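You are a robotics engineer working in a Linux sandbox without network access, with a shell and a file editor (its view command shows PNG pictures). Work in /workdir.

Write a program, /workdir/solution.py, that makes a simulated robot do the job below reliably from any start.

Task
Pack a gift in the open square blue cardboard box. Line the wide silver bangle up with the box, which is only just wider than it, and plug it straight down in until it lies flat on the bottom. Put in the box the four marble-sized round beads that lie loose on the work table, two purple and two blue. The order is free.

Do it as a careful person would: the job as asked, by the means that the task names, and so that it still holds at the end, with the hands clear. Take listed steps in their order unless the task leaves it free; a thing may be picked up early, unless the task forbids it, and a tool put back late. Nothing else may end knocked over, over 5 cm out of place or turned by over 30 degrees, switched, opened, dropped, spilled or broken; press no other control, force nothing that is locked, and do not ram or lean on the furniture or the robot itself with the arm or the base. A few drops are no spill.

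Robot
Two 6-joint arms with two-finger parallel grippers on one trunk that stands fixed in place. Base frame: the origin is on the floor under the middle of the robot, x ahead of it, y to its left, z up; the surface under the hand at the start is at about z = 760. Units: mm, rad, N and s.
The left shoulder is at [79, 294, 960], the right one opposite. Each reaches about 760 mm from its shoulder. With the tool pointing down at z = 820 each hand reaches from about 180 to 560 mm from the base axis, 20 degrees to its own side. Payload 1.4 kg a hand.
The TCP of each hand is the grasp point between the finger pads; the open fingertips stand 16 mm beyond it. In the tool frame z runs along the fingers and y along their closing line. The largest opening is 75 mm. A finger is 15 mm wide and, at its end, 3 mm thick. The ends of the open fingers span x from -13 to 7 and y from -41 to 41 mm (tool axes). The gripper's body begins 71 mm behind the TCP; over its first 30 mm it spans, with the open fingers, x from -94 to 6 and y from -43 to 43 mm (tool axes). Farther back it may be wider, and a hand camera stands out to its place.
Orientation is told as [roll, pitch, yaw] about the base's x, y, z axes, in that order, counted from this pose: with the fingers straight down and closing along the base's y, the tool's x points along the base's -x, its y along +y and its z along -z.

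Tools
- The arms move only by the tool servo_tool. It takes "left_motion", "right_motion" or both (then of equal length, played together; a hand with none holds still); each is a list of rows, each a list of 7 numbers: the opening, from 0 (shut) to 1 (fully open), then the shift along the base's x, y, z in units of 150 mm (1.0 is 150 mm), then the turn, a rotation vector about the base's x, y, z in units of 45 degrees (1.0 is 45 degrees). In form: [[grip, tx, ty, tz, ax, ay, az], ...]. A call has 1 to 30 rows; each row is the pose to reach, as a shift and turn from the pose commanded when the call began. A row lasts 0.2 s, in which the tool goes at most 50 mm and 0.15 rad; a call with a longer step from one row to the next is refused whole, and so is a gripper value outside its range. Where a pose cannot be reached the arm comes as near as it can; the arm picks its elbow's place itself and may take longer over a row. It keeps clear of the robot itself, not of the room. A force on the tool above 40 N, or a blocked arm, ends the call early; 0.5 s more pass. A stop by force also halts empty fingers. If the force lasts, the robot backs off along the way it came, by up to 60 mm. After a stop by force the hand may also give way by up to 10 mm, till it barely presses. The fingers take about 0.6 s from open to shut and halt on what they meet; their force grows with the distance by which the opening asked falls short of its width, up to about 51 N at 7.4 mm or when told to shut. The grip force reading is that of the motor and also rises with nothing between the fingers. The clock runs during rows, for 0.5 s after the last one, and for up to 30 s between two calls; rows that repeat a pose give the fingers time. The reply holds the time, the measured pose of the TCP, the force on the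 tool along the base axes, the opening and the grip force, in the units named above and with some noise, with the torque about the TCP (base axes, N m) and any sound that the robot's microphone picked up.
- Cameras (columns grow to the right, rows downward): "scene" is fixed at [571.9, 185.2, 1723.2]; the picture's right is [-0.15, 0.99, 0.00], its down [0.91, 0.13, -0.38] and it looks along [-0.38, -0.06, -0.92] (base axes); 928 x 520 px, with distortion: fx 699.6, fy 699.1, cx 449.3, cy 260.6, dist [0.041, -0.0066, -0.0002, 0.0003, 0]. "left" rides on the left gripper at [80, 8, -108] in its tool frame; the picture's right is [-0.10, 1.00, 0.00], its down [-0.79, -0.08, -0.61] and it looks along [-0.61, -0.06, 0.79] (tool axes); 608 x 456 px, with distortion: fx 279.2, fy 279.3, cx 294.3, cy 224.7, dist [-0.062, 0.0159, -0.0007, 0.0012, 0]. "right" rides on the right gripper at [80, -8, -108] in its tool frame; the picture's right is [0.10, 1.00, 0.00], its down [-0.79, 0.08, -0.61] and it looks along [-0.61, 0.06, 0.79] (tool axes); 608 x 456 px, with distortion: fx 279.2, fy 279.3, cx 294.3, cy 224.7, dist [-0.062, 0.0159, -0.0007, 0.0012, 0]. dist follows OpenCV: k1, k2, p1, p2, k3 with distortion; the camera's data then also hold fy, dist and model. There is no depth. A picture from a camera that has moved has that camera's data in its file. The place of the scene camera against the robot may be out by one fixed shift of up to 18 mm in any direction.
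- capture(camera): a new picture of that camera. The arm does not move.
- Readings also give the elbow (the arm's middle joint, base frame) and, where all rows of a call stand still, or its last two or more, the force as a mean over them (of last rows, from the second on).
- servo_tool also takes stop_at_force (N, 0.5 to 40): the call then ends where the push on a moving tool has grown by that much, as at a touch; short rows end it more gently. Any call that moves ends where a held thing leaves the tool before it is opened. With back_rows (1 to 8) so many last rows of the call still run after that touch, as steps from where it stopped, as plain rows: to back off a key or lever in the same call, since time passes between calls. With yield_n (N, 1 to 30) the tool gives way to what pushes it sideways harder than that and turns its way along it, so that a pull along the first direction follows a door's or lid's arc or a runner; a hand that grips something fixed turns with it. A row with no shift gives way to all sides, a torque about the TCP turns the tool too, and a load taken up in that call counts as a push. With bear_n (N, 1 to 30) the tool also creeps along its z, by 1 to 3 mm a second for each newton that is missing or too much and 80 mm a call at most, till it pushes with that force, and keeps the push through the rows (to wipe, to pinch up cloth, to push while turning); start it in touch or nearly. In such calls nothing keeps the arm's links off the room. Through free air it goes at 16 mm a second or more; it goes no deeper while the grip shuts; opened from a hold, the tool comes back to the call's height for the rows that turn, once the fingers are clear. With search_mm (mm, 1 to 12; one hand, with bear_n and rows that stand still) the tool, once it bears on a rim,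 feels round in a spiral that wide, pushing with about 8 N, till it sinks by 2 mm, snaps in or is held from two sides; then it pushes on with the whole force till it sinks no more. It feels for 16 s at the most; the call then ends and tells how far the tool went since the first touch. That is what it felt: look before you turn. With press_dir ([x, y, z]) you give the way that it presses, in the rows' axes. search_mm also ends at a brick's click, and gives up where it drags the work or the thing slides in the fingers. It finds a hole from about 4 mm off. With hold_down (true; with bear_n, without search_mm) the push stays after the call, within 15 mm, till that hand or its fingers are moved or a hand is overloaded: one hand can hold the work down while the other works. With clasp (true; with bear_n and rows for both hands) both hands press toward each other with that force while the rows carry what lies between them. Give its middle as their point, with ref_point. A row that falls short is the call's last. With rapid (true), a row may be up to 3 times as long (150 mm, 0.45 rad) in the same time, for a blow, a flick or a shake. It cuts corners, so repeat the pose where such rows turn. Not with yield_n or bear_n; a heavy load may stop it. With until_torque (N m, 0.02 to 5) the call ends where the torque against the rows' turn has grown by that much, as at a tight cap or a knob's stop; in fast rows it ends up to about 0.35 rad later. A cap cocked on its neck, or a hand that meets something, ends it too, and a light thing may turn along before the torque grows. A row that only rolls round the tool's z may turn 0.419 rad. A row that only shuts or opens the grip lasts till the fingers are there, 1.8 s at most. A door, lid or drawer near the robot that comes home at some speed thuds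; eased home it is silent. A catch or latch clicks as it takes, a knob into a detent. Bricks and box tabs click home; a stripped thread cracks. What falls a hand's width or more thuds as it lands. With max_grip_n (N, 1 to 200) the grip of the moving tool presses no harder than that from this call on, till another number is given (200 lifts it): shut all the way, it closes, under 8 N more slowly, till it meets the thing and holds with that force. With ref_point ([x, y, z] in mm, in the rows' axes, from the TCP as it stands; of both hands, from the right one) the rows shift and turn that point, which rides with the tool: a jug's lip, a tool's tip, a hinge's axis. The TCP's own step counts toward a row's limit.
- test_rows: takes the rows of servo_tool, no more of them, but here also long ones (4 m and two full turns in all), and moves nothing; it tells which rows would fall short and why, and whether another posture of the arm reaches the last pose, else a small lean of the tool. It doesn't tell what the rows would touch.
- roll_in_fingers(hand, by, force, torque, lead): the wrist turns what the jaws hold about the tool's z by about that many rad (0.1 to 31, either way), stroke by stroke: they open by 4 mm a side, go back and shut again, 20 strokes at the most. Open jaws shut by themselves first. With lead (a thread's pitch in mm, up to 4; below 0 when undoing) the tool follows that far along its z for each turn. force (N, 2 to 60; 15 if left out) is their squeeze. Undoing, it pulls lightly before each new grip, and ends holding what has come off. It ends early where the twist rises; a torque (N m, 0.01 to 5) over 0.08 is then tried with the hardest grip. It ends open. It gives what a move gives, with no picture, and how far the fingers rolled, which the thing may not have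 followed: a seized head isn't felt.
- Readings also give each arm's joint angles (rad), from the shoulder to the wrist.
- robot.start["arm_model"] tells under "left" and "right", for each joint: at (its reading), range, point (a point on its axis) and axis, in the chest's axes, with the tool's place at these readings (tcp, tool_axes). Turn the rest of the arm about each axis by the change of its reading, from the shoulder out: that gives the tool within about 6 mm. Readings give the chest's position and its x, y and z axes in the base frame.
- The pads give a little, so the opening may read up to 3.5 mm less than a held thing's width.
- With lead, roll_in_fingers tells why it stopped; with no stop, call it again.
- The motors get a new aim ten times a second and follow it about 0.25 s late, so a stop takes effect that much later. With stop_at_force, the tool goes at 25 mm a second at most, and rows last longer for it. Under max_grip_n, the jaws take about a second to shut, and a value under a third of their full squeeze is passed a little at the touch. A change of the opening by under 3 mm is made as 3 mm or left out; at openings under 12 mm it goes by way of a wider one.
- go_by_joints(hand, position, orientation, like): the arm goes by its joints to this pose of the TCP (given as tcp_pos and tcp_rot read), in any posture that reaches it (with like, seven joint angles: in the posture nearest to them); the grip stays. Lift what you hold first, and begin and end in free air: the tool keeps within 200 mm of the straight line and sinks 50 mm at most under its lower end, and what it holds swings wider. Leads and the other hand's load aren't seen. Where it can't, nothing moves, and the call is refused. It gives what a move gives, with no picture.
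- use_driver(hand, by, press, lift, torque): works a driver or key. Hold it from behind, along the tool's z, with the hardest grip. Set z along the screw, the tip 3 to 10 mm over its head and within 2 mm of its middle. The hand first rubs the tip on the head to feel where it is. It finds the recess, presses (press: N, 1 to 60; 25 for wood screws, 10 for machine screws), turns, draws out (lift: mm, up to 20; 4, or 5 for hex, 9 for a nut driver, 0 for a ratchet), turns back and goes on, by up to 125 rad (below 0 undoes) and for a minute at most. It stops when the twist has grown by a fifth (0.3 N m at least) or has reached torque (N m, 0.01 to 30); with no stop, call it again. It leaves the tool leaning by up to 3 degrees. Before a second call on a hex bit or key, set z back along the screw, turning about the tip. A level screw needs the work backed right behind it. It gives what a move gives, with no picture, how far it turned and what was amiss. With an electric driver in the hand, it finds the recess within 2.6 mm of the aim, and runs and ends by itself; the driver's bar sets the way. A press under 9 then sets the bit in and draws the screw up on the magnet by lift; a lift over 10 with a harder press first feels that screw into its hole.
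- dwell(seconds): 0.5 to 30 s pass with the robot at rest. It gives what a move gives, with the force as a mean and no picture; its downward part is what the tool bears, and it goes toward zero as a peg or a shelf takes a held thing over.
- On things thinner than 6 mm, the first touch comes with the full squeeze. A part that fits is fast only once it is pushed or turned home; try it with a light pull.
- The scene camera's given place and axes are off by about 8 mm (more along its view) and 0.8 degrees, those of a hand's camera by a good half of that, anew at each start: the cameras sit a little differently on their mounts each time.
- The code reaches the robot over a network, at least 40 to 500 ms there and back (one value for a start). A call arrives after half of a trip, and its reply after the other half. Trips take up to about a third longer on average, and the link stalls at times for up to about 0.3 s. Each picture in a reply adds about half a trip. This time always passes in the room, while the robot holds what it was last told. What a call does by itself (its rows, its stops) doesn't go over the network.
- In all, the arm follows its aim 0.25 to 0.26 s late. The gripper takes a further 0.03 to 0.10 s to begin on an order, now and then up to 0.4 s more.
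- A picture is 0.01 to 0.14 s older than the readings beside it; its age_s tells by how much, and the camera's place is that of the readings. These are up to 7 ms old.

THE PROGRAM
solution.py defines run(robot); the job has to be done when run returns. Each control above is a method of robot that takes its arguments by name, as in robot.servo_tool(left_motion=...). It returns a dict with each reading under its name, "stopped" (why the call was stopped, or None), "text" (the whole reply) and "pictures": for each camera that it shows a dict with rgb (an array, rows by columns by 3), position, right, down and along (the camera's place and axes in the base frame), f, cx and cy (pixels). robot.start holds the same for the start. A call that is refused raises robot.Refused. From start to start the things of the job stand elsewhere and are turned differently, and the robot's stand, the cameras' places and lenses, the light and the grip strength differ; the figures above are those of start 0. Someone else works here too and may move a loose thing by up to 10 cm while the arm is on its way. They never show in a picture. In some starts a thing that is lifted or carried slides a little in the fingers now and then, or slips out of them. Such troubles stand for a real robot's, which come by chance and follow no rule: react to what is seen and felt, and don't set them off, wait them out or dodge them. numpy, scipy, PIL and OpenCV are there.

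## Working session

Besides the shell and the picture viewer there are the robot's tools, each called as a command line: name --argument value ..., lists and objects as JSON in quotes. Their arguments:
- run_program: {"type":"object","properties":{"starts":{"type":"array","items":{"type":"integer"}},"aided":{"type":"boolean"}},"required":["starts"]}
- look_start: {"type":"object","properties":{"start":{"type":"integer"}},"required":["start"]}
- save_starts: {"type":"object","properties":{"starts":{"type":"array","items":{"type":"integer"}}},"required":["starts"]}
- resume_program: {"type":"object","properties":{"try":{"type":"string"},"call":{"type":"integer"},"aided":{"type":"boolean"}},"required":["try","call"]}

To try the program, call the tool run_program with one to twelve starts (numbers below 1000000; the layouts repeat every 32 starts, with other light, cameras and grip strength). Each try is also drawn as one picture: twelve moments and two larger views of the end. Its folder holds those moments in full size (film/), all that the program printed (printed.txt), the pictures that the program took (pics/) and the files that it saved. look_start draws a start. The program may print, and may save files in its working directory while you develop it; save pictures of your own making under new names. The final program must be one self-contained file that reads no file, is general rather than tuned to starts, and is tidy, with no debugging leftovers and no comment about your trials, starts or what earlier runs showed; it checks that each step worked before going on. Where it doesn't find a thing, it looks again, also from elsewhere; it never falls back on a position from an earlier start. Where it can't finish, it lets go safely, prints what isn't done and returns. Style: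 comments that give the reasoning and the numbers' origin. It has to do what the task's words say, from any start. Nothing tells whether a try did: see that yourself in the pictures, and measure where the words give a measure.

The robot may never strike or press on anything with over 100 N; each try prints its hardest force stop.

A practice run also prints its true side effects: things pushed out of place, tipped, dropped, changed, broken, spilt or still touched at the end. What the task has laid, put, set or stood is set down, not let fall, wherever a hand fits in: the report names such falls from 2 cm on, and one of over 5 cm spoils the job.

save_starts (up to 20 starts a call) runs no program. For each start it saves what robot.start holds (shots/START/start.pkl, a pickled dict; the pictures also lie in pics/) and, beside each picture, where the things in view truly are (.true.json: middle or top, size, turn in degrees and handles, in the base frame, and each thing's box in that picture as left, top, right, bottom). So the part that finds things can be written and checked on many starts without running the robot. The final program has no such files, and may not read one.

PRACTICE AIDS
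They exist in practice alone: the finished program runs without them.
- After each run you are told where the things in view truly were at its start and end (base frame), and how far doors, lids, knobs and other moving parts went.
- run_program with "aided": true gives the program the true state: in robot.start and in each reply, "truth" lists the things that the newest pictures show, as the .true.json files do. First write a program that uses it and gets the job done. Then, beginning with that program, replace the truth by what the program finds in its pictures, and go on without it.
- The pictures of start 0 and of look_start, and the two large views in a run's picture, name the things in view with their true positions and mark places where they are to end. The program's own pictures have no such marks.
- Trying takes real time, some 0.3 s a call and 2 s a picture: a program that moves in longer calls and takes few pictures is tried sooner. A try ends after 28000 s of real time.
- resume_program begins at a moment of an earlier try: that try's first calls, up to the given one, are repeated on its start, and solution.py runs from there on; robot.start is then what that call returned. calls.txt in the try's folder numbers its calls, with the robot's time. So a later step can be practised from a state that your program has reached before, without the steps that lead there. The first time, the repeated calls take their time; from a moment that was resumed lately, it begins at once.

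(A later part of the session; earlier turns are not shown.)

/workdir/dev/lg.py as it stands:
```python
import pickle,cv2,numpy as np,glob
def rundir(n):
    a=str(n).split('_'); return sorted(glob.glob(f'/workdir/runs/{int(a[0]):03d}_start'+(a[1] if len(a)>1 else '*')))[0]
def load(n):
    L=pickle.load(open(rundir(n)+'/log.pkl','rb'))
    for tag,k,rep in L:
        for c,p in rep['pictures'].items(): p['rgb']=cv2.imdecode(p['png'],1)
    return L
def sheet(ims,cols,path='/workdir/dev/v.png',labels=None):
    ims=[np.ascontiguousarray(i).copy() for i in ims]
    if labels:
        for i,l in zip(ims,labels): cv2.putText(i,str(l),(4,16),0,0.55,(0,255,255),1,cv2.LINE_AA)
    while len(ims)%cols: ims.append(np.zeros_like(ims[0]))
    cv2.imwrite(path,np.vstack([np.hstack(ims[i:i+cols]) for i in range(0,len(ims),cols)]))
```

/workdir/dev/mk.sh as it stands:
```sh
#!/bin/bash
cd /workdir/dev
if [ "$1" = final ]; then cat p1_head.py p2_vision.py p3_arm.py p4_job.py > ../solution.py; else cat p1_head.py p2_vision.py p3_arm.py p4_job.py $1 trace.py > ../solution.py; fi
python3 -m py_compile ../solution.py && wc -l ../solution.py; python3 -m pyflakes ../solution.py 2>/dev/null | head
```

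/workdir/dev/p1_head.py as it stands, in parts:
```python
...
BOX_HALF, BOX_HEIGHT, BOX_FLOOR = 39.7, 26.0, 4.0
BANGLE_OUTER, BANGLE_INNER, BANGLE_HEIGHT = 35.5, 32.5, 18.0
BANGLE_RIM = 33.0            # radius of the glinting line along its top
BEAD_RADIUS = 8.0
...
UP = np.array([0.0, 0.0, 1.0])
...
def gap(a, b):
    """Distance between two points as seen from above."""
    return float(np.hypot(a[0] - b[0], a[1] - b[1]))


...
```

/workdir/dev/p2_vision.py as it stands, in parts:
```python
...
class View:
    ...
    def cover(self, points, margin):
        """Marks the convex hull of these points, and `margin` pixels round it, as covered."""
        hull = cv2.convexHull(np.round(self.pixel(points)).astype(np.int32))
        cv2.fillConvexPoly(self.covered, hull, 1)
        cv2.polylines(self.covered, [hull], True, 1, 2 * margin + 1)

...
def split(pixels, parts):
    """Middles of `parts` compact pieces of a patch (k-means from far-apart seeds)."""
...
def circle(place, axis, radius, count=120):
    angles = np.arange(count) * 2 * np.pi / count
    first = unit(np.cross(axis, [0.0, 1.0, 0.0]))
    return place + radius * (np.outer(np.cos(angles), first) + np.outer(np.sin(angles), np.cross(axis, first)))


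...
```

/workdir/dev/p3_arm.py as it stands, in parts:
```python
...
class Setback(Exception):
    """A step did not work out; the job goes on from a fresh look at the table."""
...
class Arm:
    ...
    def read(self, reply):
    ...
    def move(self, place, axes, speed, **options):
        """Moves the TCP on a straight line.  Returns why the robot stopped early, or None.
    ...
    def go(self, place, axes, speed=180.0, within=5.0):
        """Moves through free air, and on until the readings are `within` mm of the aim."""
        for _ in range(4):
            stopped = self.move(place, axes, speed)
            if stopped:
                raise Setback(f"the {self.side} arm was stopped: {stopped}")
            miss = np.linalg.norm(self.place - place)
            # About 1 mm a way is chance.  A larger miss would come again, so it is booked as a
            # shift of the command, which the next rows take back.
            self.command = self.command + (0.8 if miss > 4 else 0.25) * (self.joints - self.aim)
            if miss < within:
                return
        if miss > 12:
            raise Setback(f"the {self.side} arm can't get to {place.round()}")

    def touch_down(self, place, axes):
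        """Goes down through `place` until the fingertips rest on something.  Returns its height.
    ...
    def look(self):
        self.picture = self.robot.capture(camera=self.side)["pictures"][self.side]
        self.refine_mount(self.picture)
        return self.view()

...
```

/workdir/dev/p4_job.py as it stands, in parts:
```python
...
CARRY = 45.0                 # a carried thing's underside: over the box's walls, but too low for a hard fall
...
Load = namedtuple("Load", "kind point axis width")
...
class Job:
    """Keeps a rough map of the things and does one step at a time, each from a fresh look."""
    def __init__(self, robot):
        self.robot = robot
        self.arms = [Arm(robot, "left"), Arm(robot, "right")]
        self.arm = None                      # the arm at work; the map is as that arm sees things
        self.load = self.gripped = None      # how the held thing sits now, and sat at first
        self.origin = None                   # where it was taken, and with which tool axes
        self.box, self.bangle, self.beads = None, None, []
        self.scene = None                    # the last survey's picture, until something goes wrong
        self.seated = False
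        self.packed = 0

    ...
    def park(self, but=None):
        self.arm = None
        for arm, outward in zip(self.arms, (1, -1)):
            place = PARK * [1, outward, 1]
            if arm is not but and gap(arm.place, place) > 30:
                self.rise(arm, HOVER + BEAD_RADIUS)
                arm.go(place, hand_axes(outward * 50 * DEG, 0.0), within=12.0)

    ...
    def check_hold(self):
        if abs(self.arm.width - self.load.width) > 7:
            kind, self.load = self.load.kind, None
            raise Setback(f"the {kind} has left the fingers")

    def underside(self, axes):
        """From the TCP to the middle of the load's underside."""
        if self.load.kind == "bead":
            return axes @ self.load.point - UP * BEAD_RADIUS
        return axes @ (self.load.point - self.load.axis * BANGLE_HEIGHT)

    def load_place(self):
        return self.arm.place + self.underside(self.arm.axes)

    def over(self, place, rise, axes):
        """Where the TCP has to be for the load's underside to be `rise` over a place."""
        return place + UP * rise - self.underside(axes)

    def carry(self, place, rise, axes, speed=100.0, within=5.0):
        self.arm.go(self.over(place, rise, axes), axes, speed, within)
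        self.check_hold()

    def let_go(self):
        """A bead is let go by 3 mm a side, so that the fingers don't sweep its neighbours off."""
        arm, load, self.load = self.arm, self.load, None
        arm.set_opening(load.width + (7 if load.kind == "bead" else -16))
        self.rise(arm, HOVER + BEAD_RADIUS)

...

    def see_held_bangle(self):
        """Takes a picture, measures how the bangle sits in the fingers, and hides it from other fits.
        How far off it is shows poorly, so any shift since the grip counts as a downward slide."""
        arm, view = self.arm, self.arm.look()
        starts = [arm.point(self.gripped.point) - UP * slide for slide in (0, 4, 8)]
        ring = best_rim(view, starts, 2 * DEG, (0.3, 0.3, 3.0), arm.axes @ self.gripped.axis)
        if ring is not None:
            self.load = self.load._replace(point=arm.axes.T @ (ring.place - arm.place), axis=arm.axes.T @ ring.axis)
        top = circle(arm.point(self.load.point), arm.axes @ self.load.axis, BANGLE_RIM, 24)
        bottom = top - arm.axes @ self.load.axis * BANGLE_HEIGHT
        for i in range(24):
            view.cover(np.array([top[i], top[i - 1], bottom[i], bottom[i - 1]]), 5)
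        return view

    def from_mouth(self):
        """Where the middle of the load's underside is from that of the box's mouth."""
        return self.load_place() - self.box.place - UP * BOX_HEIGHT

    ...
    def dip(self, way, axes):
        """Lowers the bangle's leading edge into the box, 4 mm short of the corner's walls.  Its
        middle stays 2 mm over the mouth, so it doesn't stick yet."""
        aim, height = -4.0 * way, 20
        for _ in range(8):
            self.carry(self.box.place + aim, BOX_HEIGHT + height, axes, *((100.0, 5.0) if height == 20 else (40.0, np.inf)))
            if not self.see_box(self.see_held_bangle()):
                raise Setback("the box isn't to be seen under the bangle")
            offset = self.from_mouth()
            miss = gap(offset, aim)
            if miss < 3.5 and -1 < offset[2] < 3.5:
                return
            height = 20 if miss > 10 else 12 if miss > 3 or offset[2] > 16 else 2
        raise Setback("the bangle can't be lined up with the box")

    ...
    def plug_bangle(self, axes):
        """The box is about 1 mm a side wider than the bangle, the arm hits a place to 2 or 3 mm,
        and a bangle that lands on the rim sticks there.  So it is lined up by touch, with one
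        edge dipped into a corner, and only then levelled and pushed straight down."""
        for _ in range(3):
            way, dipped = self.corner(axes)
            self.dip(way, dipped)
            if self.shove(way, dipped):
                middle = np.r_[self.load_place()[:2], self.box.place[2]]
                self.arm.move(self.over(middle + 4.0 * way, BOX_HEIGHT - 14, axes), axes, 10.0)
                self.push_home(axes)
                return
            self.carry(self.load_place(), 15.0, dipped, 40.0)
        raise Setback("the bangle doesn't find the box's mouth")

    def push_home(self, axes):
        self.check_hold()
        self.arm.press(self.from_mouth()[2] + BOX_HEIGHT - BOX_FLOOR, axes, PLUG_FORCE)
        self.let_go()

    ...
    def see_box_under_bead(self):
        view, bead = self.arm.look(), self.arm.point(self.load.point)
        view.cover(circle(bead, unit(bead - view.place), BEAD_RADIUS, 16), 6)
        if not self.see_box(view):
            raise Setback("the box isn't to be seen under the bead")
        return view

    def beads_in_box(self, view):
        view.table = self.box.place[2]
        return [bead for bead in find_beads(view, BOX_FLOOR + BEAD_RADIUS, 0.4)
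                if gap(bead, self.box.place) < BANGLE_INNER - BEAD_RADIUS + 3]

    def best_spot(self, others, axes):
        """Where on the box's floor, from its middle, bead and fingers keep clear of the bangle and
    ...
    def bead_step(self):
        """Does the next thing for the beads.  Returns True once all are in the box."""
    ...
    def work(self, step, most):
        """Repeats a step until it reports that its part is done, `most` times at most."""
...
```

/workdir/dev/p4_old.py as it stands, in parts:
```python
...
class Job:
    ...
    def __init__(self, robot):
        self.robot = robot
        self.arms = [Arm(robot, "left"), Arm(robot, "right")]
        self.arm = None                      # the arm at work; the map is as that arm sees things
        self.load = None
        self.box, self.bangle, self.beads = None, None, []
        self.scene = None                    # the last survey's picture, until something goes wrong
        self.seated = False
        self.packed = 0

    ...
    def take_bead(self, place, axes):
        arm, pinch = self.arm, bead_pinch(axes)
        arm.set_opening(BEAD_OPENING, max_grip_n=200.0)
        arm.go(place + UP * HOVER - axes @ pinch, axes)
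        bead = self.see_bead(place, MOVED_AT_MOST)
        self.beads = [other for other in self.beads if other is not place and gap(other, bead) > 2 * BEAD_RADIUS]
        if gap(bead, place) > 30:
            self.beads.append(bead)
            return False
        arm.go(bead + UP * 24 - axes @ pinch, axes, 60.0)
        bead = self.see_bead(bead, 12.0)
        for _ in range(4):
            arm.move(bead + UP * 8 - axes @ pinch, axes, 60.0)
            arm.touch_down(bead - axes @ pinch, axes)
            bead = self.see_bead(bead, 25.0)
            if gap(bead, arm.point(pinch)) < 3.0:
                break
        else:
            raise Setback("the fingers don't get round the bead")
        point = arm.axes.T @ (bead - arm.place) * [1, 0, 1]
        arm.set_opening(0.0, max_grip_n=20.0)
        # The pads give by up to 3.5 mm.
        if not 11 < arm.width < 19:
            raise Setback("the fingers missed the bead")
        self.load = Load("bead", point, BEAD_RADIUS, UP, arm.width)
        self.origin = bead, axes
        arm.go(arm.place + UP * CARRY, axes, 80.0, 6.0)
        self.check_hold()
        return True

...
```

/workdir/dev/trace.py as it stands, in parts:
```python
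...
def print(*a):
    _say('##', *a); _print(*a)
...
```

```bash
cd /workdir/dev && sed -n 421,900p p4_job.py
```

```text
    def bangle_in_box(self, view):
        """The bangle where it is in the box or on it, or None."""
        starts = [self.box.place + UP * (BOX_FLOOR + BANGLE_HEIGHT + step) for step in range(0, 25, 6)]
        ring = best_rim(view, starts, 4 * DEG, (0.7, 0.7, 4.0))
        return ring if ring and ring.seen > 0.3 else None

    def is_seated(self, ring):
        """The bangle has 1 mm of play, so its height shows no better than to 2 mm."""
        height = ring.place[2] - self.box.place[2] - BANGLE_HEIGHT - BOX_FLOOR
        print(f"seat {height:.1f} lean {np.arccos(ring.axis[2]) / DEG:.1f} seen {ring.seen:.2f}")
        return height < 2.2 and ring.axis[2] > np.cos(3.5 * DEG)

    def press_bangle(self, ring):
        """Takes a bangle that stands too high in the box from inside again, and pushes it home."""
        arm = self.arm
        axes = next(iter(self.stances_in_box(arm)), None)
        if axes is None:
            self.arm = None
            raise Setback(f"the {arm.side} arm doesn't reach the box")
        place = ring.place - axes @ bangle_pinch(axes)
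        arm.set_opening(INSIDE_OPENING)
        arm.go(place + UP * 25, axes, 60.0, 3.0)
        arm.move(place, axes, 40.0)
        self.spread()
        self.load = self.gripped = Load("bangle", arm.axes.T @ (ring.place - arm.place), arm.axes.T @ ring.axis, arm.width)
        self.push_home(axes)

    def bangle_step(self):
        """Does the next thing for the bangle.  Returns True once it lies on the box's bottom."""
        if self.bangle is None:
            ring = self.bangle_in_box(self.look_into_box())
            self.seated = ring is not None and self.is_seated(ring)
            if ring is None:
                self.sweep(self.notes_bangle, "the bangle")
            elif not self.seated:
                self.press_bangle(ring)
            return self.seated
        _, axes, at_box = self.choose([self.bangle], same_tilt=True)
        if self.take_bangle(axes):
            if at_box is None:
                self.hand_on(axes)
            else:
                self.plug_bangle(at_box)
        return False

    # ---- the beads

    def see_bead(self, near, within):
        seen = [bead for bead in find_beads(self.arm.look(), least_seen=0.3) if gap(bead, near) < within and not self.in_box(bead)]
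        if not seen:
            raise Setback("a bead isn't where it was seen")
        return min(seen, key=lambda bead: gap(bead, near))

    def take_bead(self, place, axes):
        """Takes it with the tips on the table.  Returns False if it has been moved meanwhile."""
        arm, pinch = self.arm, bead_pinch(axes)
        arm.set_opening(BEAD_OPENING, max_grip_n=200.0)
        arm.go(place + UP * HOVER - axes @ pinch, axes)
        bead = self.see_bead(place, MOVED_AT_MOST)
        self.beads = [other for other in self.beads if other is not place and gap(other, bead) > 2 * BEAD_RADIUS]
        if gap(bead, place) > 30:
            self.beads.append(bead)
            return False
        arm.go(bead + UP * 24 - axes @ pinch, axes, 60.0)
        bead = self.see_bead(bead, 12.0)
        for _ in range(4):
            arm.move(bead + UP * 8 - axes @ pinch, axes, 60.0)
            arm.table = arm.touch_down(bead - axes @ pinch, axes)
            bead = self.see_bead(bead, 25.0)
            if gap(bead, arm.point(pinch)) < 3.0:
                break
        else:
            raise Setback("the fingers don't get round the bead")
        point = arm.axes.T @ (bead - arm.place) * [1, 0, 1]
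        arm.set_opening(0.0, max_grip_n=20.0)
        # The pads give by up to 3.5 mm.
        if not 11 < arm.width < 19:
            arm.set_opening(BEAD_OPENING)
            raise Setback("the fingers missed the bead")
        self.load, self.origin = Load("bead", point, None, arm.width), (bead, axes)
        self.carry(bead, CARRY - BEAD_RADIUS, axes, 80.0, 6.0)
        return True

    def see_box_under_bead(self):
        view, bead = self.arm.look(), self.arm.point(self.load.point)
        view.cover(circle(bead, unit(bead - view.place), BEAD_RADIUS, 16), 6)
        if not self.see_box(view):
            raise Setback("the box isn't to be seen under the bead")
        return view

    def beads_in_box(self, view):
        view.table = self.box.place[2]
        return [bead for bead in find_beads(view, BOX_FLOOR + BEAD_RADIUS, 0.4)
                if gap(bead, self.box.place) < BANGLE_INNER - BEAD_RADIUS + 3]

    def best_spot(self, others, axes):
        """Where on the box's floor, from its middle, bead and fingers keep clear of the bangle and
        best clear of the other beads; of equal places the outermost, which leaves room for the next."""
        middle = self.box.place + UP * (BOX_FLOOR + BEAD_RADIUS)
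        fingers = (finger_points(self.load.width + 4) - self.load.point) @ axes.T
        low = fingers[fingers[:, 2] < BANGLE_HEIGHT - BEAD_RADIUS + 2]

        def merit(offset):
            wall = BANGLE_INNER - np.linalg.norm((low + offset)[:, :2], axis=1).max()
            room = [min(gap(middle + offset, other) - 2 * BEAD_RADIUS,
                        np.linalg.norm(middle + offset + fingers - other, axis=1).min() - BEAD_RADIUS) for other in others]
            return min(room + [8.0]) + 0.1 * np.linalg.norm(offset) + 3 * min(wall - 3, 0)

        return max((np.array([x, y, 0.0]) for x in range(-16, 17, 2) for y in range(-16, 17, 2)), key=merit)

    def set_bead(self, axes):
        """Sets the bead down on the box's floor, inside the bangle."""
        for _ in range(3):
            aimed = self.box.place
            self.carry(aimed, CARRY, axes)
            view = self.see_box_under_bead()
            if gap(aimed, self.box.place) < 15:
                break
        spot = self.best_spot(self.beads_in_box(view), axes)
        for _ in range(3):
            self.carry(self.box.place + spot, BOX_HEIGHT + 4, axes, 60.0)
            self.see_box_under_bead()
            if gap(self.from_mouth(), spot) < 4:
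                break
        self.arm.touch_down(self.over(self.box.place + spot, BOX_FLOOR, axes), axes)
        self.check_hold()
        print(f"bead set at {self.from_mouth().round(1)} for {spot}")
        self.let_go()
        self.packed += 1

    def bead_step(self):
        """Does the next thing for the beads.  Returns True once all are in the box."""
        if not self.beads:
            view = self.look_into_box()
            seen = len(self.beads_in_box(view))
            print("seen", seen, "packed", self.packed)
            if seen >= BEAD_COUNT:
                self.packed = seen
                return True
            if not self.notes_beads(view):
                self.survey()
            if not self.beads:
                self.sweep(self.notes_beads, "a bead")
            return False
        place, axes, at_box = self.choose(self.beads, same_tilt=False)
        if self.take_bead(place, axes):
            if at_box is None:
                self.hand_on(axes)
            else:
                self.set_bead(at_box)
        return False

    # ---- the whole

    def back_off(self):
        """Frees the hand.  What is already down in the box stays there: the box would come along."""
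        self.scene = None
        if self.load is None:
            return
        self.check_hold()
        if self.in_box(self.load_place()) and self.from_mouth()[2] < -1:
            self.let_go()
        else:
            self.carry(np.r_[self.load_place()[:2], self.arm.table], CARRY, self.arm.axes, 60.0)
            self.put_down(*self.origin)

    def work(self, step, most):
        """Repeats a step until it reports that its part is done, `most` times at most."""
        for _ in range(most):
            try:
                if self.load is not None:
                    self.back_off()
                if self.scene is None:
                    self.survey()
                if step():
                    return
            except Missing as missing:
                print(missing)
                return
            except Setback as setback:
                print(setback)
                self.scene = None

    def finish(self):
        for last in (self.back_off, self.park):
            try:
                last()
            except Setback as setback:
                print(setback)
        if not self.seated:
            print("Not done: the bangle isn't seen on the bottom of the box.")
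        if self.packed < BEAD_COUNT:
            print(f"Not done: only {self.packed} of the {BEAD_COUNT} beads are in the box.")


def run(robot):
    job = Job(robot)
    # The bangle goes first, as a bead might come to lie under its edge.  With no setback the
    # two parts take up to 5 and 15 steps.
    job.work(job.bangle_step, 12)
    job.work(job.bead_step, 30)
    job.finish()
```

```bash
cd /workdir/dev && cat tt.py && python3 tt.py 17_2 18 70 | cut -c1-260
```

```text
"""tt.py run lo hi [words]: compact trace with truth"""
import sys,pickle,re,numpy as np
from lg import rundir
d=rundir(sys.argv[1]); lo,hi=int(sys.argv[2]),int(sys.argv[3]); words=(sys.argv[4] if len(sys.argv)>4 else 'bangle,gift').split(',')
T={e[1]:e[3].get('truth') or [] for e in pickle.load(open(d+'/trace.pkl','rb'))['log'][1:] if e[0]=='capture'}
n=0; out=[]
for l in open(d+'/trace.txt'):
    l=l.rstrip(); m=re.match(r'\[(\d+)\]',l)
    if m: n=int(m.group(1))
    if not lo<=n<=hi or 'test every' in l: continue
    l=re.sub(r' \(\d\.\ds\)','',l); l=re.sub(r'(?<=\d)\. ',' ',l); l=re.sub(r'(?<=\d)\.\]',']',l); l=re.sub(r' +',' ',l).replace('[ ','[').replace(' ]',']')
    l=re.sub(r'stopped in row \d+ \(\w+ hand\): ','STOP ',l)
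    if 'capture' in l: l=l.replace('capture ','')+' TRUE '+' '.join('%s(%d,%d,%d/%d)'%(t['name'].split()[-1][:3],*t['centre'],t.get('tilt',0)) for t in T.get(n,[]) if any(w in t['name'] for w in words) and 'centre' in t)
    if ' to [' in l: l=re.sub(r' d \[.*?\] err',' err',l); l=re.sub(r'(err \[.*?\]) \[.*?\]',r'\1',l)
    if l.startswith(' ') and out: out[-1]+=' |'+re.sub(r'(fit_|find_|best_)\w+ ','',l)
    else: out.append(l)
print('\n'.join(o[:300] for o in out))
[18] left TRUE ban(484,127,769/0) box(496,6,773/0) | Ring [481.9 118.1 781.3] lean [-0.3 -0.1] 0.20
[19] t=32 l to [480 118.9 786.6] rpy [-0 -15 -23.5] err [0 0.1 0.5] F [5.4, -2.6, -3.4] w 26.1
[20] left TRUE ban(484,127,769/0) box(496,6,773/0) | Ring [482.6 117.7 781.3] lean [-0.2 -0.1] 0.23
[21] t=38 l opening 75 -> 51.6 force 0.0 moved [-1.5 0.4 0] F [-1.2, 1.4, -1.3]
[22] left TRUE ban(483,128,769/0) box(496,6,773/0) | Ring [480 118.6 781.3] lean [0.5 -0.4] 0.19
[23] t=41 l to [478.3 119.5 832.1] rpy [-0 -15 -23.5] err [-3.8 1.4 -7.9] F [-1.6, 1.2, -3.0] w 51.6
[24] t=42 l to [478.3 119.5 832.1] rpy [-0 -15 -23.5] err [0.2 -0 1.4] F [-2.0, 1.1, -3.3] w 51.6
[25] t=45 l to [491 -6.1 834.5] rpy [13.1 -21.4 -39.4] err [-0.4 0.2 1.1] F [-8.8, 9.6, -1.6] w 51.6
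[26] left TRUE ban(502,9,817/14) box(496,6,773/0) | Ring [493.2 -6.6 829.9] lean [-13.2 -7.1] 0.12 | Box [491.3 -9.2 764.6] yaw 70.2 lean [-0 0.4] 0.98
[27] t=47 l to [488 -8.6 825.4] rpy [13.1 -21.4 -39.4] err [0.7 0.5 2.1] F [0.3, 0.5, 0.5] w 51.6
[28] left TRUE ban(500,7,808/14) box(496,6,773/0) | Ring [491.3 -8.5 820.6] lean [-15 -3.3] 0.16 | Box [491.4 -9.4 764.7] yaw 70.2 lean [-0.3 0.1] 0.98
[29] t=49 l to [487.4 -8.3 816.4] rpy [13.1 -21.4 -39.4] err [-1.6 1.6 -4.4] F [1.3, -0.1, 0.4] w 51.6
[30] left TRUE ban(497,9,793/14) box(496,6,773/0) | Ring [488.4 -7.3 807] lean [-13 -4.8] 0.21 | Box [491.2 -9.4 764.9] yaw 70.3 lean [-0.5 -0] 0.93
[31] t=51 l to [487.7 -8.7 814.7] rpy [13.1 -21.4 -39.4] err [3.5 -2.2 4] F [2.3, -0.8, -2.0] w 51.6
[32] left TRUE ban(502,4,799/15) box(496,6,773/0) | Ring [493.9 -11.5 813.3] lean [-13.8 -5.9] 0.26 | Box [491.1 -9.7 765.2] yaw 70.4 lean [0.2 0] 0.99
[33] t=53 l to [488.1 -9.4 826.4] rpy [13.1 -21.4 -39.4] err [-1.9 1.6 -4.5] F [2.6, -1.1, -3.3] w 51.9
[34] left TRUE ban(497,8,801/14) box(496,6,773/0) | Ring [488.7 -8.3 816.4] lean [-13.1 -6.9] 0.22 | Box [491.6 -9.5 766.2] yaw 70.3 lean [-0.1 0] 0.98
[35] t=54 l to [488.4 -9.1 817] rpy [13.1 -21.4 -39.4] err [0.8 0.7 1.8] F [1.7, -1.4, -0.2] w 51.9
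[36] left TRUE ban(498,6,799/14) box(496,6,773/0) | Ring [491.7 -9 813.3] lean [-13.5 -6] 0.24 | Box [492.9 -8.1 765.5] yaw 70.5 lean [-0.1 0] 0.94
[37] t=56 l to [489.7 -7.6 816.3] rpy [13.1 -21.4 -39.4] err [-2 0.8 -0.1] F [5.5, -5.7, -1.2] w 51.9
[38] left TRUE ban(497,6,797/14) box(496,6,773/0) | Ring [490.3 -7.4 810.8] lean [-13 -6] 0.24 | Box [492.4 -7.1 764.8] yaw 70.6 lean [0.1 -0.2] 0.91
[39] t=58 l to [478.5 -12 815.8] rpy [13.1 -21.4 -39.4] err [0.6 0.3 0.8] F [4.3, -2.4, -2.2] w 51.9
[40] left TRUE ban(490,4,797/14) box(494,6,773/0) | Ring [481.7 -12.1 810.1] lean [-15.2 -3.6] 0.20 | Box [489.2 -9.7 765.4] yaw 71.0 lean [0 -0] 0.99
## shove moved 4.0 along 3.0 across -0.0 height 1.4
[41] t=62 l to [480.7 -10.9 802.2] rpy [0 -15 -35.2] err [2.5 -1.4 11.9] F [-6.0, 3.5, 1.3] w 51.9
[42] t=68 l press moved [-6.2 -1.6 -15.6] turned [-2.3 3.9 0.9] F [2.9, 0.9, 28.6] [-0.24, 0.72, -0.07] w 51.9
[43] t=70 l press moved [-2.2 0.1 -4.5] turned [-0.4 0.9 0.5] F [-1.3, 3.9, 31.4] [-0.36, 0.7, -0.09] w 51.9
[44] t=72 l press moved [6.7 -0.8 16] turned [-1.7 -1.2 0.7] F [-2.5, 2.1, 3.0] [-0.04, 0.18, -0.03] w 51.9
[45] t=74 l press moved [1.2 0.5 2.1] turned [-0.2 -0.3 0.4] F [4.4, -3.3, -0.3] [0.03, 0.09, -0.02] w 51.9
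[46] t=75 l opening 36 -> 35.4 force 0.2 moved [0.1 0.4 -0.2] F [0.7, -1.0, -1.9]
[47] t=76 l to [482.8 -13.7 828] rpy [-5.8 -16.5 -31.4] err [1.7 -2.3 3.3] F [0.7, -0.1, -2.1] w 35.4
[48] t=77 l opening 75 -> 75.1 force 0.0 moved [0.3 -0.2 1.9] F [0.3, 0.0, -1.3]
[49] t=79 l to [489.2 -9.7 855.4] rpy [-0 -15 -35.8] err [1.5 -0.1 5.5] F [-7.4, 4.7, -1.9] w 75.1
[50] t=80 l to [489.2 -9.7 855.4] rpy [-0 -15 -35.8] err [1.8 -1.3 2.9] F [1.0, 0.7, 1.8] w 75.1
[51] left TRUE ban(489,-3,784/20) box(490,2,773/0) | None | Box [490 -12 763.7] yaw 72.2 lean [-0.4 0.2] 0.73 | Ring [488.4 -12.5 798.4] lean [-0.2 8.4] 0.30
## seat 13.1 lean 8.4 seen 0.30
[52] t=82 l opening 26 -> 26.1 force 0.0 moved [0 -0 -0.1] F [-0.6, 1.6, 1.5]
[53] t=84 l to [486.7 -11.2 828.7] rpy [0 -15 -36] err [0.6 0.4 1] F [2.6, -2.3, 2.1] w 26.1
[54] t=86 l to [486.7 -11.2 803.7] rpy [0 -15 -36] err [0.3 -0.5 3.1] F [1.5, -0.6, 2.3] w 26.1
[55] t=87 l opening 75 -> 74.5 force 0.0 moved [2.4 -0 0.6] F [-1.1, 0.8, 2.4]
[56] t=89 l opening 26 -> 25.5 force 0.0 moved [-1.2 0.5 -1.5] F [-0.7, 0.6, 2.5]
## the fingers didn't catch the bangle
[57] t=90 l to [488.2 -11.2 826.3] rpy [0.4 -15.4 -36.3] err [-1.4 1.2 -5] F [-0.2, 0.7, -4.0] w 25.5
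[58] t=95 l to [240 515 950] rpy [0 0 50] err [0.5 -1.9 5] F [-3.3, -5.1, -2.5] w 25.5
[59] scene TRUE ban(486,-10,786/23) box(490,4,773/0) | Box [489.3 -11.9 754.3] yaw 72.5 lean [-0.1 0] 0.91 | None | Bead [367.7 -211.9 768] | Bead [500.1 -258.2 768] | Bead [482 -127.4 768] | Bead [401.1 346.4 768]
[60] t=100 r to [489.3 -11.9 844.3] rpy [-0 -20 33.9] err [-0.7 0.8 -0.2] F [-9.4, -7.5, -1.3] w 75.1
[61] right TRUE ban(486,-10,786/23) box(490,4,773/0) | Box [486.9 4.1 758.8] yaw 72.2 lean [1 0.3] 0.95
[62] t=102 r to [488.3 4.5 849.5] rpy [0 -20 35.4] err [0.2 -0.4 0.5] F [-10.4, -7.5, -1.5] w 75.1
[63] right TRUE ban(486,-10,786/23) box(490,4,773/0) | Box [488.6 4.7 759.6] yaw 72.2 lean [0.1 -0.1] 0.95 | Ring [488.8 4.3 791.3] lean [1 -0.9] 0.12
[64] t=107 r to [240 -515 950] rpy [0 0 -50] err [-1.2 -0.7 -0.7] F [-1.3, 3.1, -1.3] w 75.1
[66] t=110 l to [366.5 557.2 910] rpy [0 0 40] err [0.2 -1 0.8] F [-5.3, -5.1, -1.3] w 25.5
[67] left TRUE ban(486,-10,786/23) box(490,4,773/0) | None
[69] t=113 l to [451.3 383.3 910] rpy [0 0 12] err [-0.4 0.7 0.8] F [-5.7, -1.0, -2.1] w 25.5
[70] left TRUE ban(486,-10,786/23) box(490,4,773/0) | None
```

```bash
cd /workdir/dev && cat only_bangle.py; cat show.py; cat xh.py; ls ../runs | tail -30
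```

```text
def run(robot):
    job = Job(robot)
    for _ in range(4):
        try:
            job.step()
            if job.seated: break
        except Setback as setback:
            print(setback)
            break
    job.survey()
"""show.py run n1 n2 ... [-r raw] [-z zoom x0 y0 x1 y1]: pictures with overlays"""
import sys,pickle,glob
from lg import sheet,rundir
exec(open('/workdir/dev/p1_head.py').read()+open('/workdir/dev/p2_vision.py').read())
def views(run):
    d=rundir(run); T=pickle.load(open(d+'/trace.pkl','rb')); out={}
    F=dict(zip([e[1] for e in T['log'] if e[0]=='capture'],sorted(glob.glob(d+'/pics/*.png'))[3:]))
    for v in T['views']:
        if v['n']==0: continue
        v['file']=F[v['n']]; out[v['n']]=v
    return out,T['log']
def picture(v): return dict(v['pic'],rgb=cv2.imread(v['file'])[...,::-1].copy())
def make(v,cover=True):
    w=View(picture(v),v['place'],v['axes'],v['table'])
    if cover: w.covered=cv2.imdecode(v['covered'],0)
    return w
def draw(w,found,crop=None,z=1.,cover=False,gamma=.7):
    x0,y0,x1,y1=crop or (0,0,*w.size)
    im=(255*(w.image[...,::-1]/255)**gamma).astype(np.uint8)
    if cover: im[cv2.morphologyEx(w.covered,cv2.MORPH_GRADIENT,np.ones((2,2)))>0]=(255,255,0)
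    im=cv2.resize(np.ascontiguousarray(im[y0:y1,x0:x1]),None,fx=z,fy=z,interpolation=cv2.INTER_CUBIC)
    def dots(uv,c):
        for q in (uv-[x0,y0]+.5)*z-.5:
            if np.abs(q).max()<5000: cv2.circle(im,tuple(np.round(q*16).astype(int)),12,c,-1,cv2.LINE_AA,4)
    for k,x in found:
        if k=='Box': dots(box_outline(w,x[0],x[1])[1][::3],(0,0,255))
        if k=='Ring': dots(w.pixel(circle(x[0],x[1],BANGLE_RIM,60)),(0,255,0))
        if k=='Bead': dots(w.pixel(circle(x[1],unit(x[1]-w.place),8,16)),(0,255,255))
    return im
if __name__=='__main__':
    a=sys.argv[1:]; raw='-r' in a; cov='-c' in a; a=[x for x in a if x not in('-r','-c')]; crop=None; z=1.; cols=None
    if '-n' in a: i=a.index('-n'); cols=int(a[i+1]); a=a[:i]+a[i+2:]
    if '-z' in a: i=a.index('-z'); z=float(a[i+1]); crop=tuple(map(int,a[i+2:i+6])); a=a[:i]
    V,_=views(a[0]); ns=list(map(int,a[1:]))
    ims=[draw(make(V[n]),[] if raw else V[n]['found'],crop,z,cov) for n in ns]
    H,W=max(i.shape[0] for i in ims),max(i.shape[1] for i in ims)
    ims=[cv2.copyMakeBorder(i,0,H-i.shape[0],0,W-i.shape[1],0) for i in ims]
    sheet(ims,cols or min(len(ims),max(1,1700//W)),labels=ns)
import numpy as np
def show(robot, side, r, label):
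    c = robot.capture(camera=side)
    T = ' '.join('%s(%d,%d,%d/%d)' % (t['name'].split()[-1][:3], *t['centre'], t.get('tilt', 0)) for t in c.get('truth', []) if 'bangle' in t['name'] or 'gift' in t['name'])
    extra = [l for l in r['text'].split('\n') if not l.startswith(('left_', 'right_', 'chest', 't:', 'left joints', 'right joints'))]
    print(label, 't', r['t'], r[side + '_tcp_pos'], r[side + '_tcp_rot'], 'F', r[side + '_force'], r[side + '_ft_torque'], 'w', r[side + '_width'], T, r['stopped'], extra)
002_start0
003_start4
004_start1
005_start0
006_start0
007_start0
008_start0
008_start3
009_start0
010_start0
011_start0
011_start1
012_start0
012_start1
012_start2
012_start3
013_start1
014_start1
015_start1
015_start2
016_start0
016_start2
017_start2
017_start3
017_start4
017_start5
```

```bash
cd /workdir/runs && grep -H "bead set at\|seen\|shove\|seat" 016_start0/printed.txt 017_*/printed.txt | cut -c1-140; cd ../dev; python3 - <<'E'
import re,glob
for f in ['../runs/016_start0/trace.txt']+sorted(glob.glob('../runs/017_*/trace.txt')):
    L=open(f).read().split('\n')
    for i,l in enumerate(L):
        if 'bead set at' in l:
            z=float(re.findall(r'\[(.*?)\]',l)[0].split()[2])
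            if z>-17:
                print(f); print('\n'.join(re.sub(r' +',' ',x)[:230] for x in L[i-7:i+3]))
E
```

```text
016_start0/printed.txt:shove moved 5.8 along 3.2 across 0.5 height 2.0
016_start0/printed.txt:seat 0.1 lean 1.3 seen 0.73
016_start0/printed.txt:bead set at [-11.9  10.3 -21.7] for [-12.  10.   0.]
016_start0/printed.txt:bead set at [  8.6  -5.9 -21.1] for [ 8. -6.  0.]
016_start0/printed.txt:bead set at [  1.2   5.3 -21.5] for [2. 6. 0.]
016_start0/printed.txt:bead set at [ -7.4 -12.7 -21.1] for [ -8. -14.   0.]
016_start0/printed.txt:seen 4 packed 4
017_start2/printed.txt:shove moved 4.0 along 3.0 across -0.0 height 1.4
017_start2/printed.txt:seat 13.1 lean 8.4 seen 0.30
017_start2/printed.txt:bead set at [ -9.9   4.3 -21. ] for [-12.   8.   0.]
017_start2/printed.txt:bead set at [  3.9  -2.9 -20.1] for [  2. -10.   0.]
017_start2/printed.txt:bead set at [ -1.3  -3.  -19.9] for [-10.  -8.   0.]
017_start2/printed.txt:bead set at [18.8 12.  -4.5] for [12.  8.  0.]
017_start2/printed.txt:seen 2 packed 4
017_start2/printed.txt:Not done: the bangle isn't seen on the bottom of the box.
017_start3/printed.txt:shove moved 0.2 along 4.2 across 1.2 height -0.1
017_start3/printed.txt:shove moved 1.1 along 4.3 across 1.6 height -0.4
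017_start3/printed.txt:seat -0.7 lean 1.6 seen 0.79
017_start3/printed.txt:bead set at [-10.5  -8.8 -20.7] for [-14.  -8.   0.]
017_start3/printed.txt:bead set at [ 11.6   5.2 -21. ] for [10.  6.  0.]
017_start3/printed.txt:bead set at [ -6.    7.3 -18.9] for [-4.  8.  0.]
017_start3/printed.txt:bead set at [  1.3 -11.7 -20.2] for [  2. -12.   0.]
017_start3/printed.txt:seen 4 packed 4
017_start4/printed.txt:shove moved 4.9 along 2.8 across -0.5 height -0.9
017_start4/printed.txt:seat -0.0 lean 0.4 seen 0.70
017_start4/printed.txt:bead set at [-12.7   9.8 -21.6] for [-12.   8.   0.]
017_start4/printed.txt:bead set at [  9.2  -5.7 -21.1] for [10. -6.  0.]
017_start4/printed.txt:bead set at [ 3.1 -5.2 -9.4] for [ -4. -12.   0.]
017_start4/printed.txt:bead set at [  7.2   8.3 -16.5] for [4. 8. 0.]
017_start4/printed.txt:seen 4 packed 4
017_start5/printed.txt:shove moved 5.3 along 3.0 across -2.0 height 0.4
017_start5/printed.txt:seat 0.3 lean 0.3 seen 0.64
017_start5/printed.txt:bead set at [-13.8  -7.5 -21.4] for [-12.  -8.   0.]
017_start5/printed.txt:bead set at [  9.7   7.7 -21. ] for [10.  8.  0.]
017_start5/printed.txt:bead set at [ -3.2   1.  -21.5] for [-4.  4.  0.]
017_start5/printed.txt:bead set at [  6.6 -11.  -20.6] for [  6. -10.   0.]
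017_start5/printed.txt:seen 4 packed 4
../runs/017_start2/trace.txt
[197] capture right
 fit_box Box [479.4 -0.3 759.1] yaw 81.1 lean [0.3 0.2] 0.97 (0.1s)
 find_beads (0.1s)
[198] t=281 r to [488.4 5.6 805.7] rpy [ 0. -20. 35.2] d [ 2.5 5. -19. ] err [ 1.1 -0.5 2.4] [ 0.2 -0.2 0. ] F [-3.2, -1.9, 0.6] w 14.8 
[199] capture right
 fit_box Box [481. 0.3 759.1] yaw 81.3 lean [-0.1 -0. ] 0.95 (0.1s)
[200] t=284 r to [489.6 5.9 771.5] rpy [ 0. -20. 35.2] d [ 0.2 0.8 -36.5] err [ 5.6 3.9 23.3] [ 1.3 -1.8 -0.1] F [-0.3, -0.1, 8.4] w 14.8 
## bead set at [18.8 12. -4.5] for [12. 8. 0.]
[202] t=286 r opening 22 -> 21.8 force 0.2 moved [ 0.1 -0.1 -0. ] F [0.4, 0.8, 0.3] 
[203] t=288 r to [496.2 9.6 822.1] rpy [ 0.1 -22.5 35.1] d [ 0. 0. 25.3] err [-1.5 -0.5 -4.7] [-0.3 0.4 0.1] F [0.2, -1.4, -1.9] w 21.8 
../runs/017_start4/trace.txt
[109] capture right
 fit_box Box [389.1 107.8 762.4] yaw 76.7 lean [-0.3 0.4] 0.99 (0.1s)
 find_beads Bead [399.7 103.1 774.5] | Bead [377. 115.2 774.5] (0.0s)
[110] t=178 r to [383.2 94.1 809.3] rpy [ -0. -15. 50.8] d [ -7.1 -9.9 -17.2] err [ 0.6 0.5 -4.1] [-0.1 0.4 -0. ] F [4.7, 6.8, -0.8] w 14.7 
[111] capture right
 fit_box Box [389.6 108.1 763.8] yaw 76.8 lean [ 0.2 -0.4] 1.00 (0.1s)
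[112] t=181 r to [384. 93.8 776.5] rpy [ -0. -15. 50.8] d [ 0.3 -0.9 -28.6] err [ 6.8 6.3 18.6] [ 1.7 -1.6 -0.2] F [2.8, 5.7, 7.5] w 14.7 
## bead set at [ 3.1 -5.2 -9.4] for [ -4. -12. 0.]
[114] t=183 r opening 22 -> 21.8 force 0.0 moved [ 0.6 -0.6 -0.3] F [-0.3, 0.4, 0.2] 
[115] t=184 r to [391.4 99.7 826.7] rpy [ -0.6 -17.5 50.8] d [ 0. 0. 30.] err [-0.4 -0.9 1.3] [ 0.1 -0.1 -0. ] F [2.3, 1.9, -2.3] w 21.8 
../runs/017_start4/trace.txt
[130] capture right
 fit_box Box [389.2 108.2 762.3] yaw 76.7 lean [-0.3 0.2] 0.99 (0.1s)
 find_beads Bead [404. 104.6 774.2] | Bead [385.6 103.6 774.2] | Bead [371.6 124.9 774.2] (0.1s)
[131] t=206 r to [391. 114.2 809. ] rpy [ 0. -15. 51.] d [ 2.7 9.4 -17.2] err [-0.1 -2.2 1.4] [0.1 0.4 0. ] F [-4.0, -5.5, 0.4] w 14.7 
[132] capture right
 fit_box Box [389.1 108.5 762.4] yaw 76.8 lean [ 0.1 -0.1] 1.00 (0.1s)
[133] t=208 r to [391.3 114.2 775.2] rpy [ 0. -15. 51.] d [ 0.5 2.2 -35.3] err [ 1.8 1.2 10.8] [ 0.4 -0.1 0.1] F [3.9, 3.9, 6.9] w 14.7 
## bead set at [ 7.2 8.3 -16.5] for [4. 8. 0.]
[135] t=210 r opening 22 -> 21.8 force 0.0 moved [0. 0.3 0.3] F [-4.6, -5.1, 0.4] 
[136] t=212 r to [394.6 114.8 825.4] rpy [ 0.2 -15.3 50.9] d [ 0. 0. 36.5] err [-1.6 -1.1 -3.1] [-0.5 0.4 0.1] F [-0.2, -0.4, -2.5] w 21.8 
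```

```bash
cd /workdir/dev && cp p4_job.py p4_v4.py && cp p3_arm.py p3_v4.py && python3 - <<'E'
s=open('p3_arm.py').read()
old=s[s.index("            # About 1 mm a way is chance."):s.index("            if miss < within:")]
new='''            # A miss of a few mm is mostly chance.  A larger one would come again, so more of it is
            # booked as a shift of the command, which the next rows take back.
            self.command = self.command + np.clip(miss / 11, 0.25, 0.8) * (self.joints - self.aim)
'''
s=s.replace(old,new)
open('p3_arm.py','w').write(s)

s=open('p4_job.py').read()
s=s.replace('''        self.load = self.gripped = None      # how the held thing sits now, and sat at first
''','''        self.load = None
''')
s=s.replace("self.load = self.gripped = Load(","self.load = Load(")
old=s[s.index("    def underside(self, axes):"):s.index("    def load_place(self):")]
new='''    def underside(self, axes):
        """From the TCP to the middle of the load's underside.  The fingers taper, so they spread by
        1 mm for each 2 mm that the bangle slides down them."""
        if self.load.kind == "bead":
            return axes @ self.load.point - UP * BEAD_RADIUS
        slide = 2 * max(self.arm.width - self.load.width - 0.3, 0.0)
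        return axes @ (self.load.point - self.load.axis * (BANGLE_HEIGHT + slide))

'''
s=s.replace(old,new)
old=s[s.index("    def see_held_bangle(self):"):s.index("    def from_mouth(self):")]
new='''    def look_past_bangle(self):
        """A picture in which the held bangle is marked as covering what lies behind it."""
        view, axis = self.arm.look(), self.arm.axes @ self.load.axis
        bottom = circle(self.load_place(), axis, BANGLE_RIM, 24)
        top = bottom + axis * BANGLE_HEIGHT
        for i in range(24):
            view.cover(np.array([top[i], top[i - 1], bottom[i], bottom[i - 1]]), 5)
        return view

'''
s=s.replace(old,new).replace("self.see_held_bangle()","self.look_past_bangle()")
old=s[s.index("                middle = np.r_[self.load_place()[:2], self.box.place[2]]"):s.index("                self.push_home(axes)\n                return")]
new='''                # The wrist turns sooner than the arm sinks; levelled at once, the edge would lift out.
                middle = np.r_[self.load_place()[:2], self.box.place[2]]
                self.arm.move(self.over(middle + 3.0 * way, BOX_HEIGHT - 10, dipped), dipped, 15.0)
                print("sunk", self.from_mouth().round(1)); self.arm.look()
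                self.arm.move(self.over(middle + 2.0 * way, BOX_HEIGHT - 16, axes), axes, 10.0)
                print("level", self.from_mouth().round(1)); self.arm.look()
'''
s=s.replace(old,new)
old=s[s.index("    def set_bead(self, axes):"):s.index("    def bead_step(self):")]
new='''    def lower_bead(self, axes):
        """Lowers the bead inside the bangle until it touches.  Returns how far over the floor that is."""
        for _ in range(3):
            aimed = self.box.place
            self.carry(aimed, CARRY, axes)
            view = self.see_box_under_bead()
            if gap(aimed, self.box.place) < 15:
                break
        spot = self.best_spot(self.beads_in_box(view), axes)
        for _ in range(3):
            self.carry(self.box.place + spot, BOX_HEIGHT + 4, axes, 60.0)
            self.see_box_under_bead()
            if gap(self.from_mouth(), spot) < 4:
                break
        self.arm.touch_down(self.over(self.box.place + spot, BOX_FLOOR, axes), axes)
        self.check_hold()
        print(f"bead set at {self.from_mouth().round(1)} for {spot}")
        return self.from_mouth()[2] + BOX_HEIGHT - BOX_FLOOR

    def set_bead(self, axes):
        """Sets the bead down on the box's floor.  Where the others leave no room for the fingers,
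        the last try lets it roll off them, which is safe while its middle is within the walls."""
        for highest in (6.0, 6.0, BANGLE_HEIGHT - 4):
            if self.lower_bead(axes) < highest and gap(self.load_place(), self.box.place) < BANGLE_INNER - BEAD_RADIUS:
                self.let_go()
                self.packed += 1
                return
            self.carry(np.r_[self.load_place()[:2], self.box.place[2]], CARRY, axes, 60.0, 8.0)
        raise Setback("the bead doesn't get down to the box's floor")

'''
s=s.replace(old,new)
open('p4_job.py','w').write(s)
open('only_bangle.py','w').write('''
def run(robot):
    job = Job(robot)
    job.work(job.bangle_step, 6)
    job.park()
''')
E
./mk.sh only_bangle.py
```

```text
1514 ../solution.py
```

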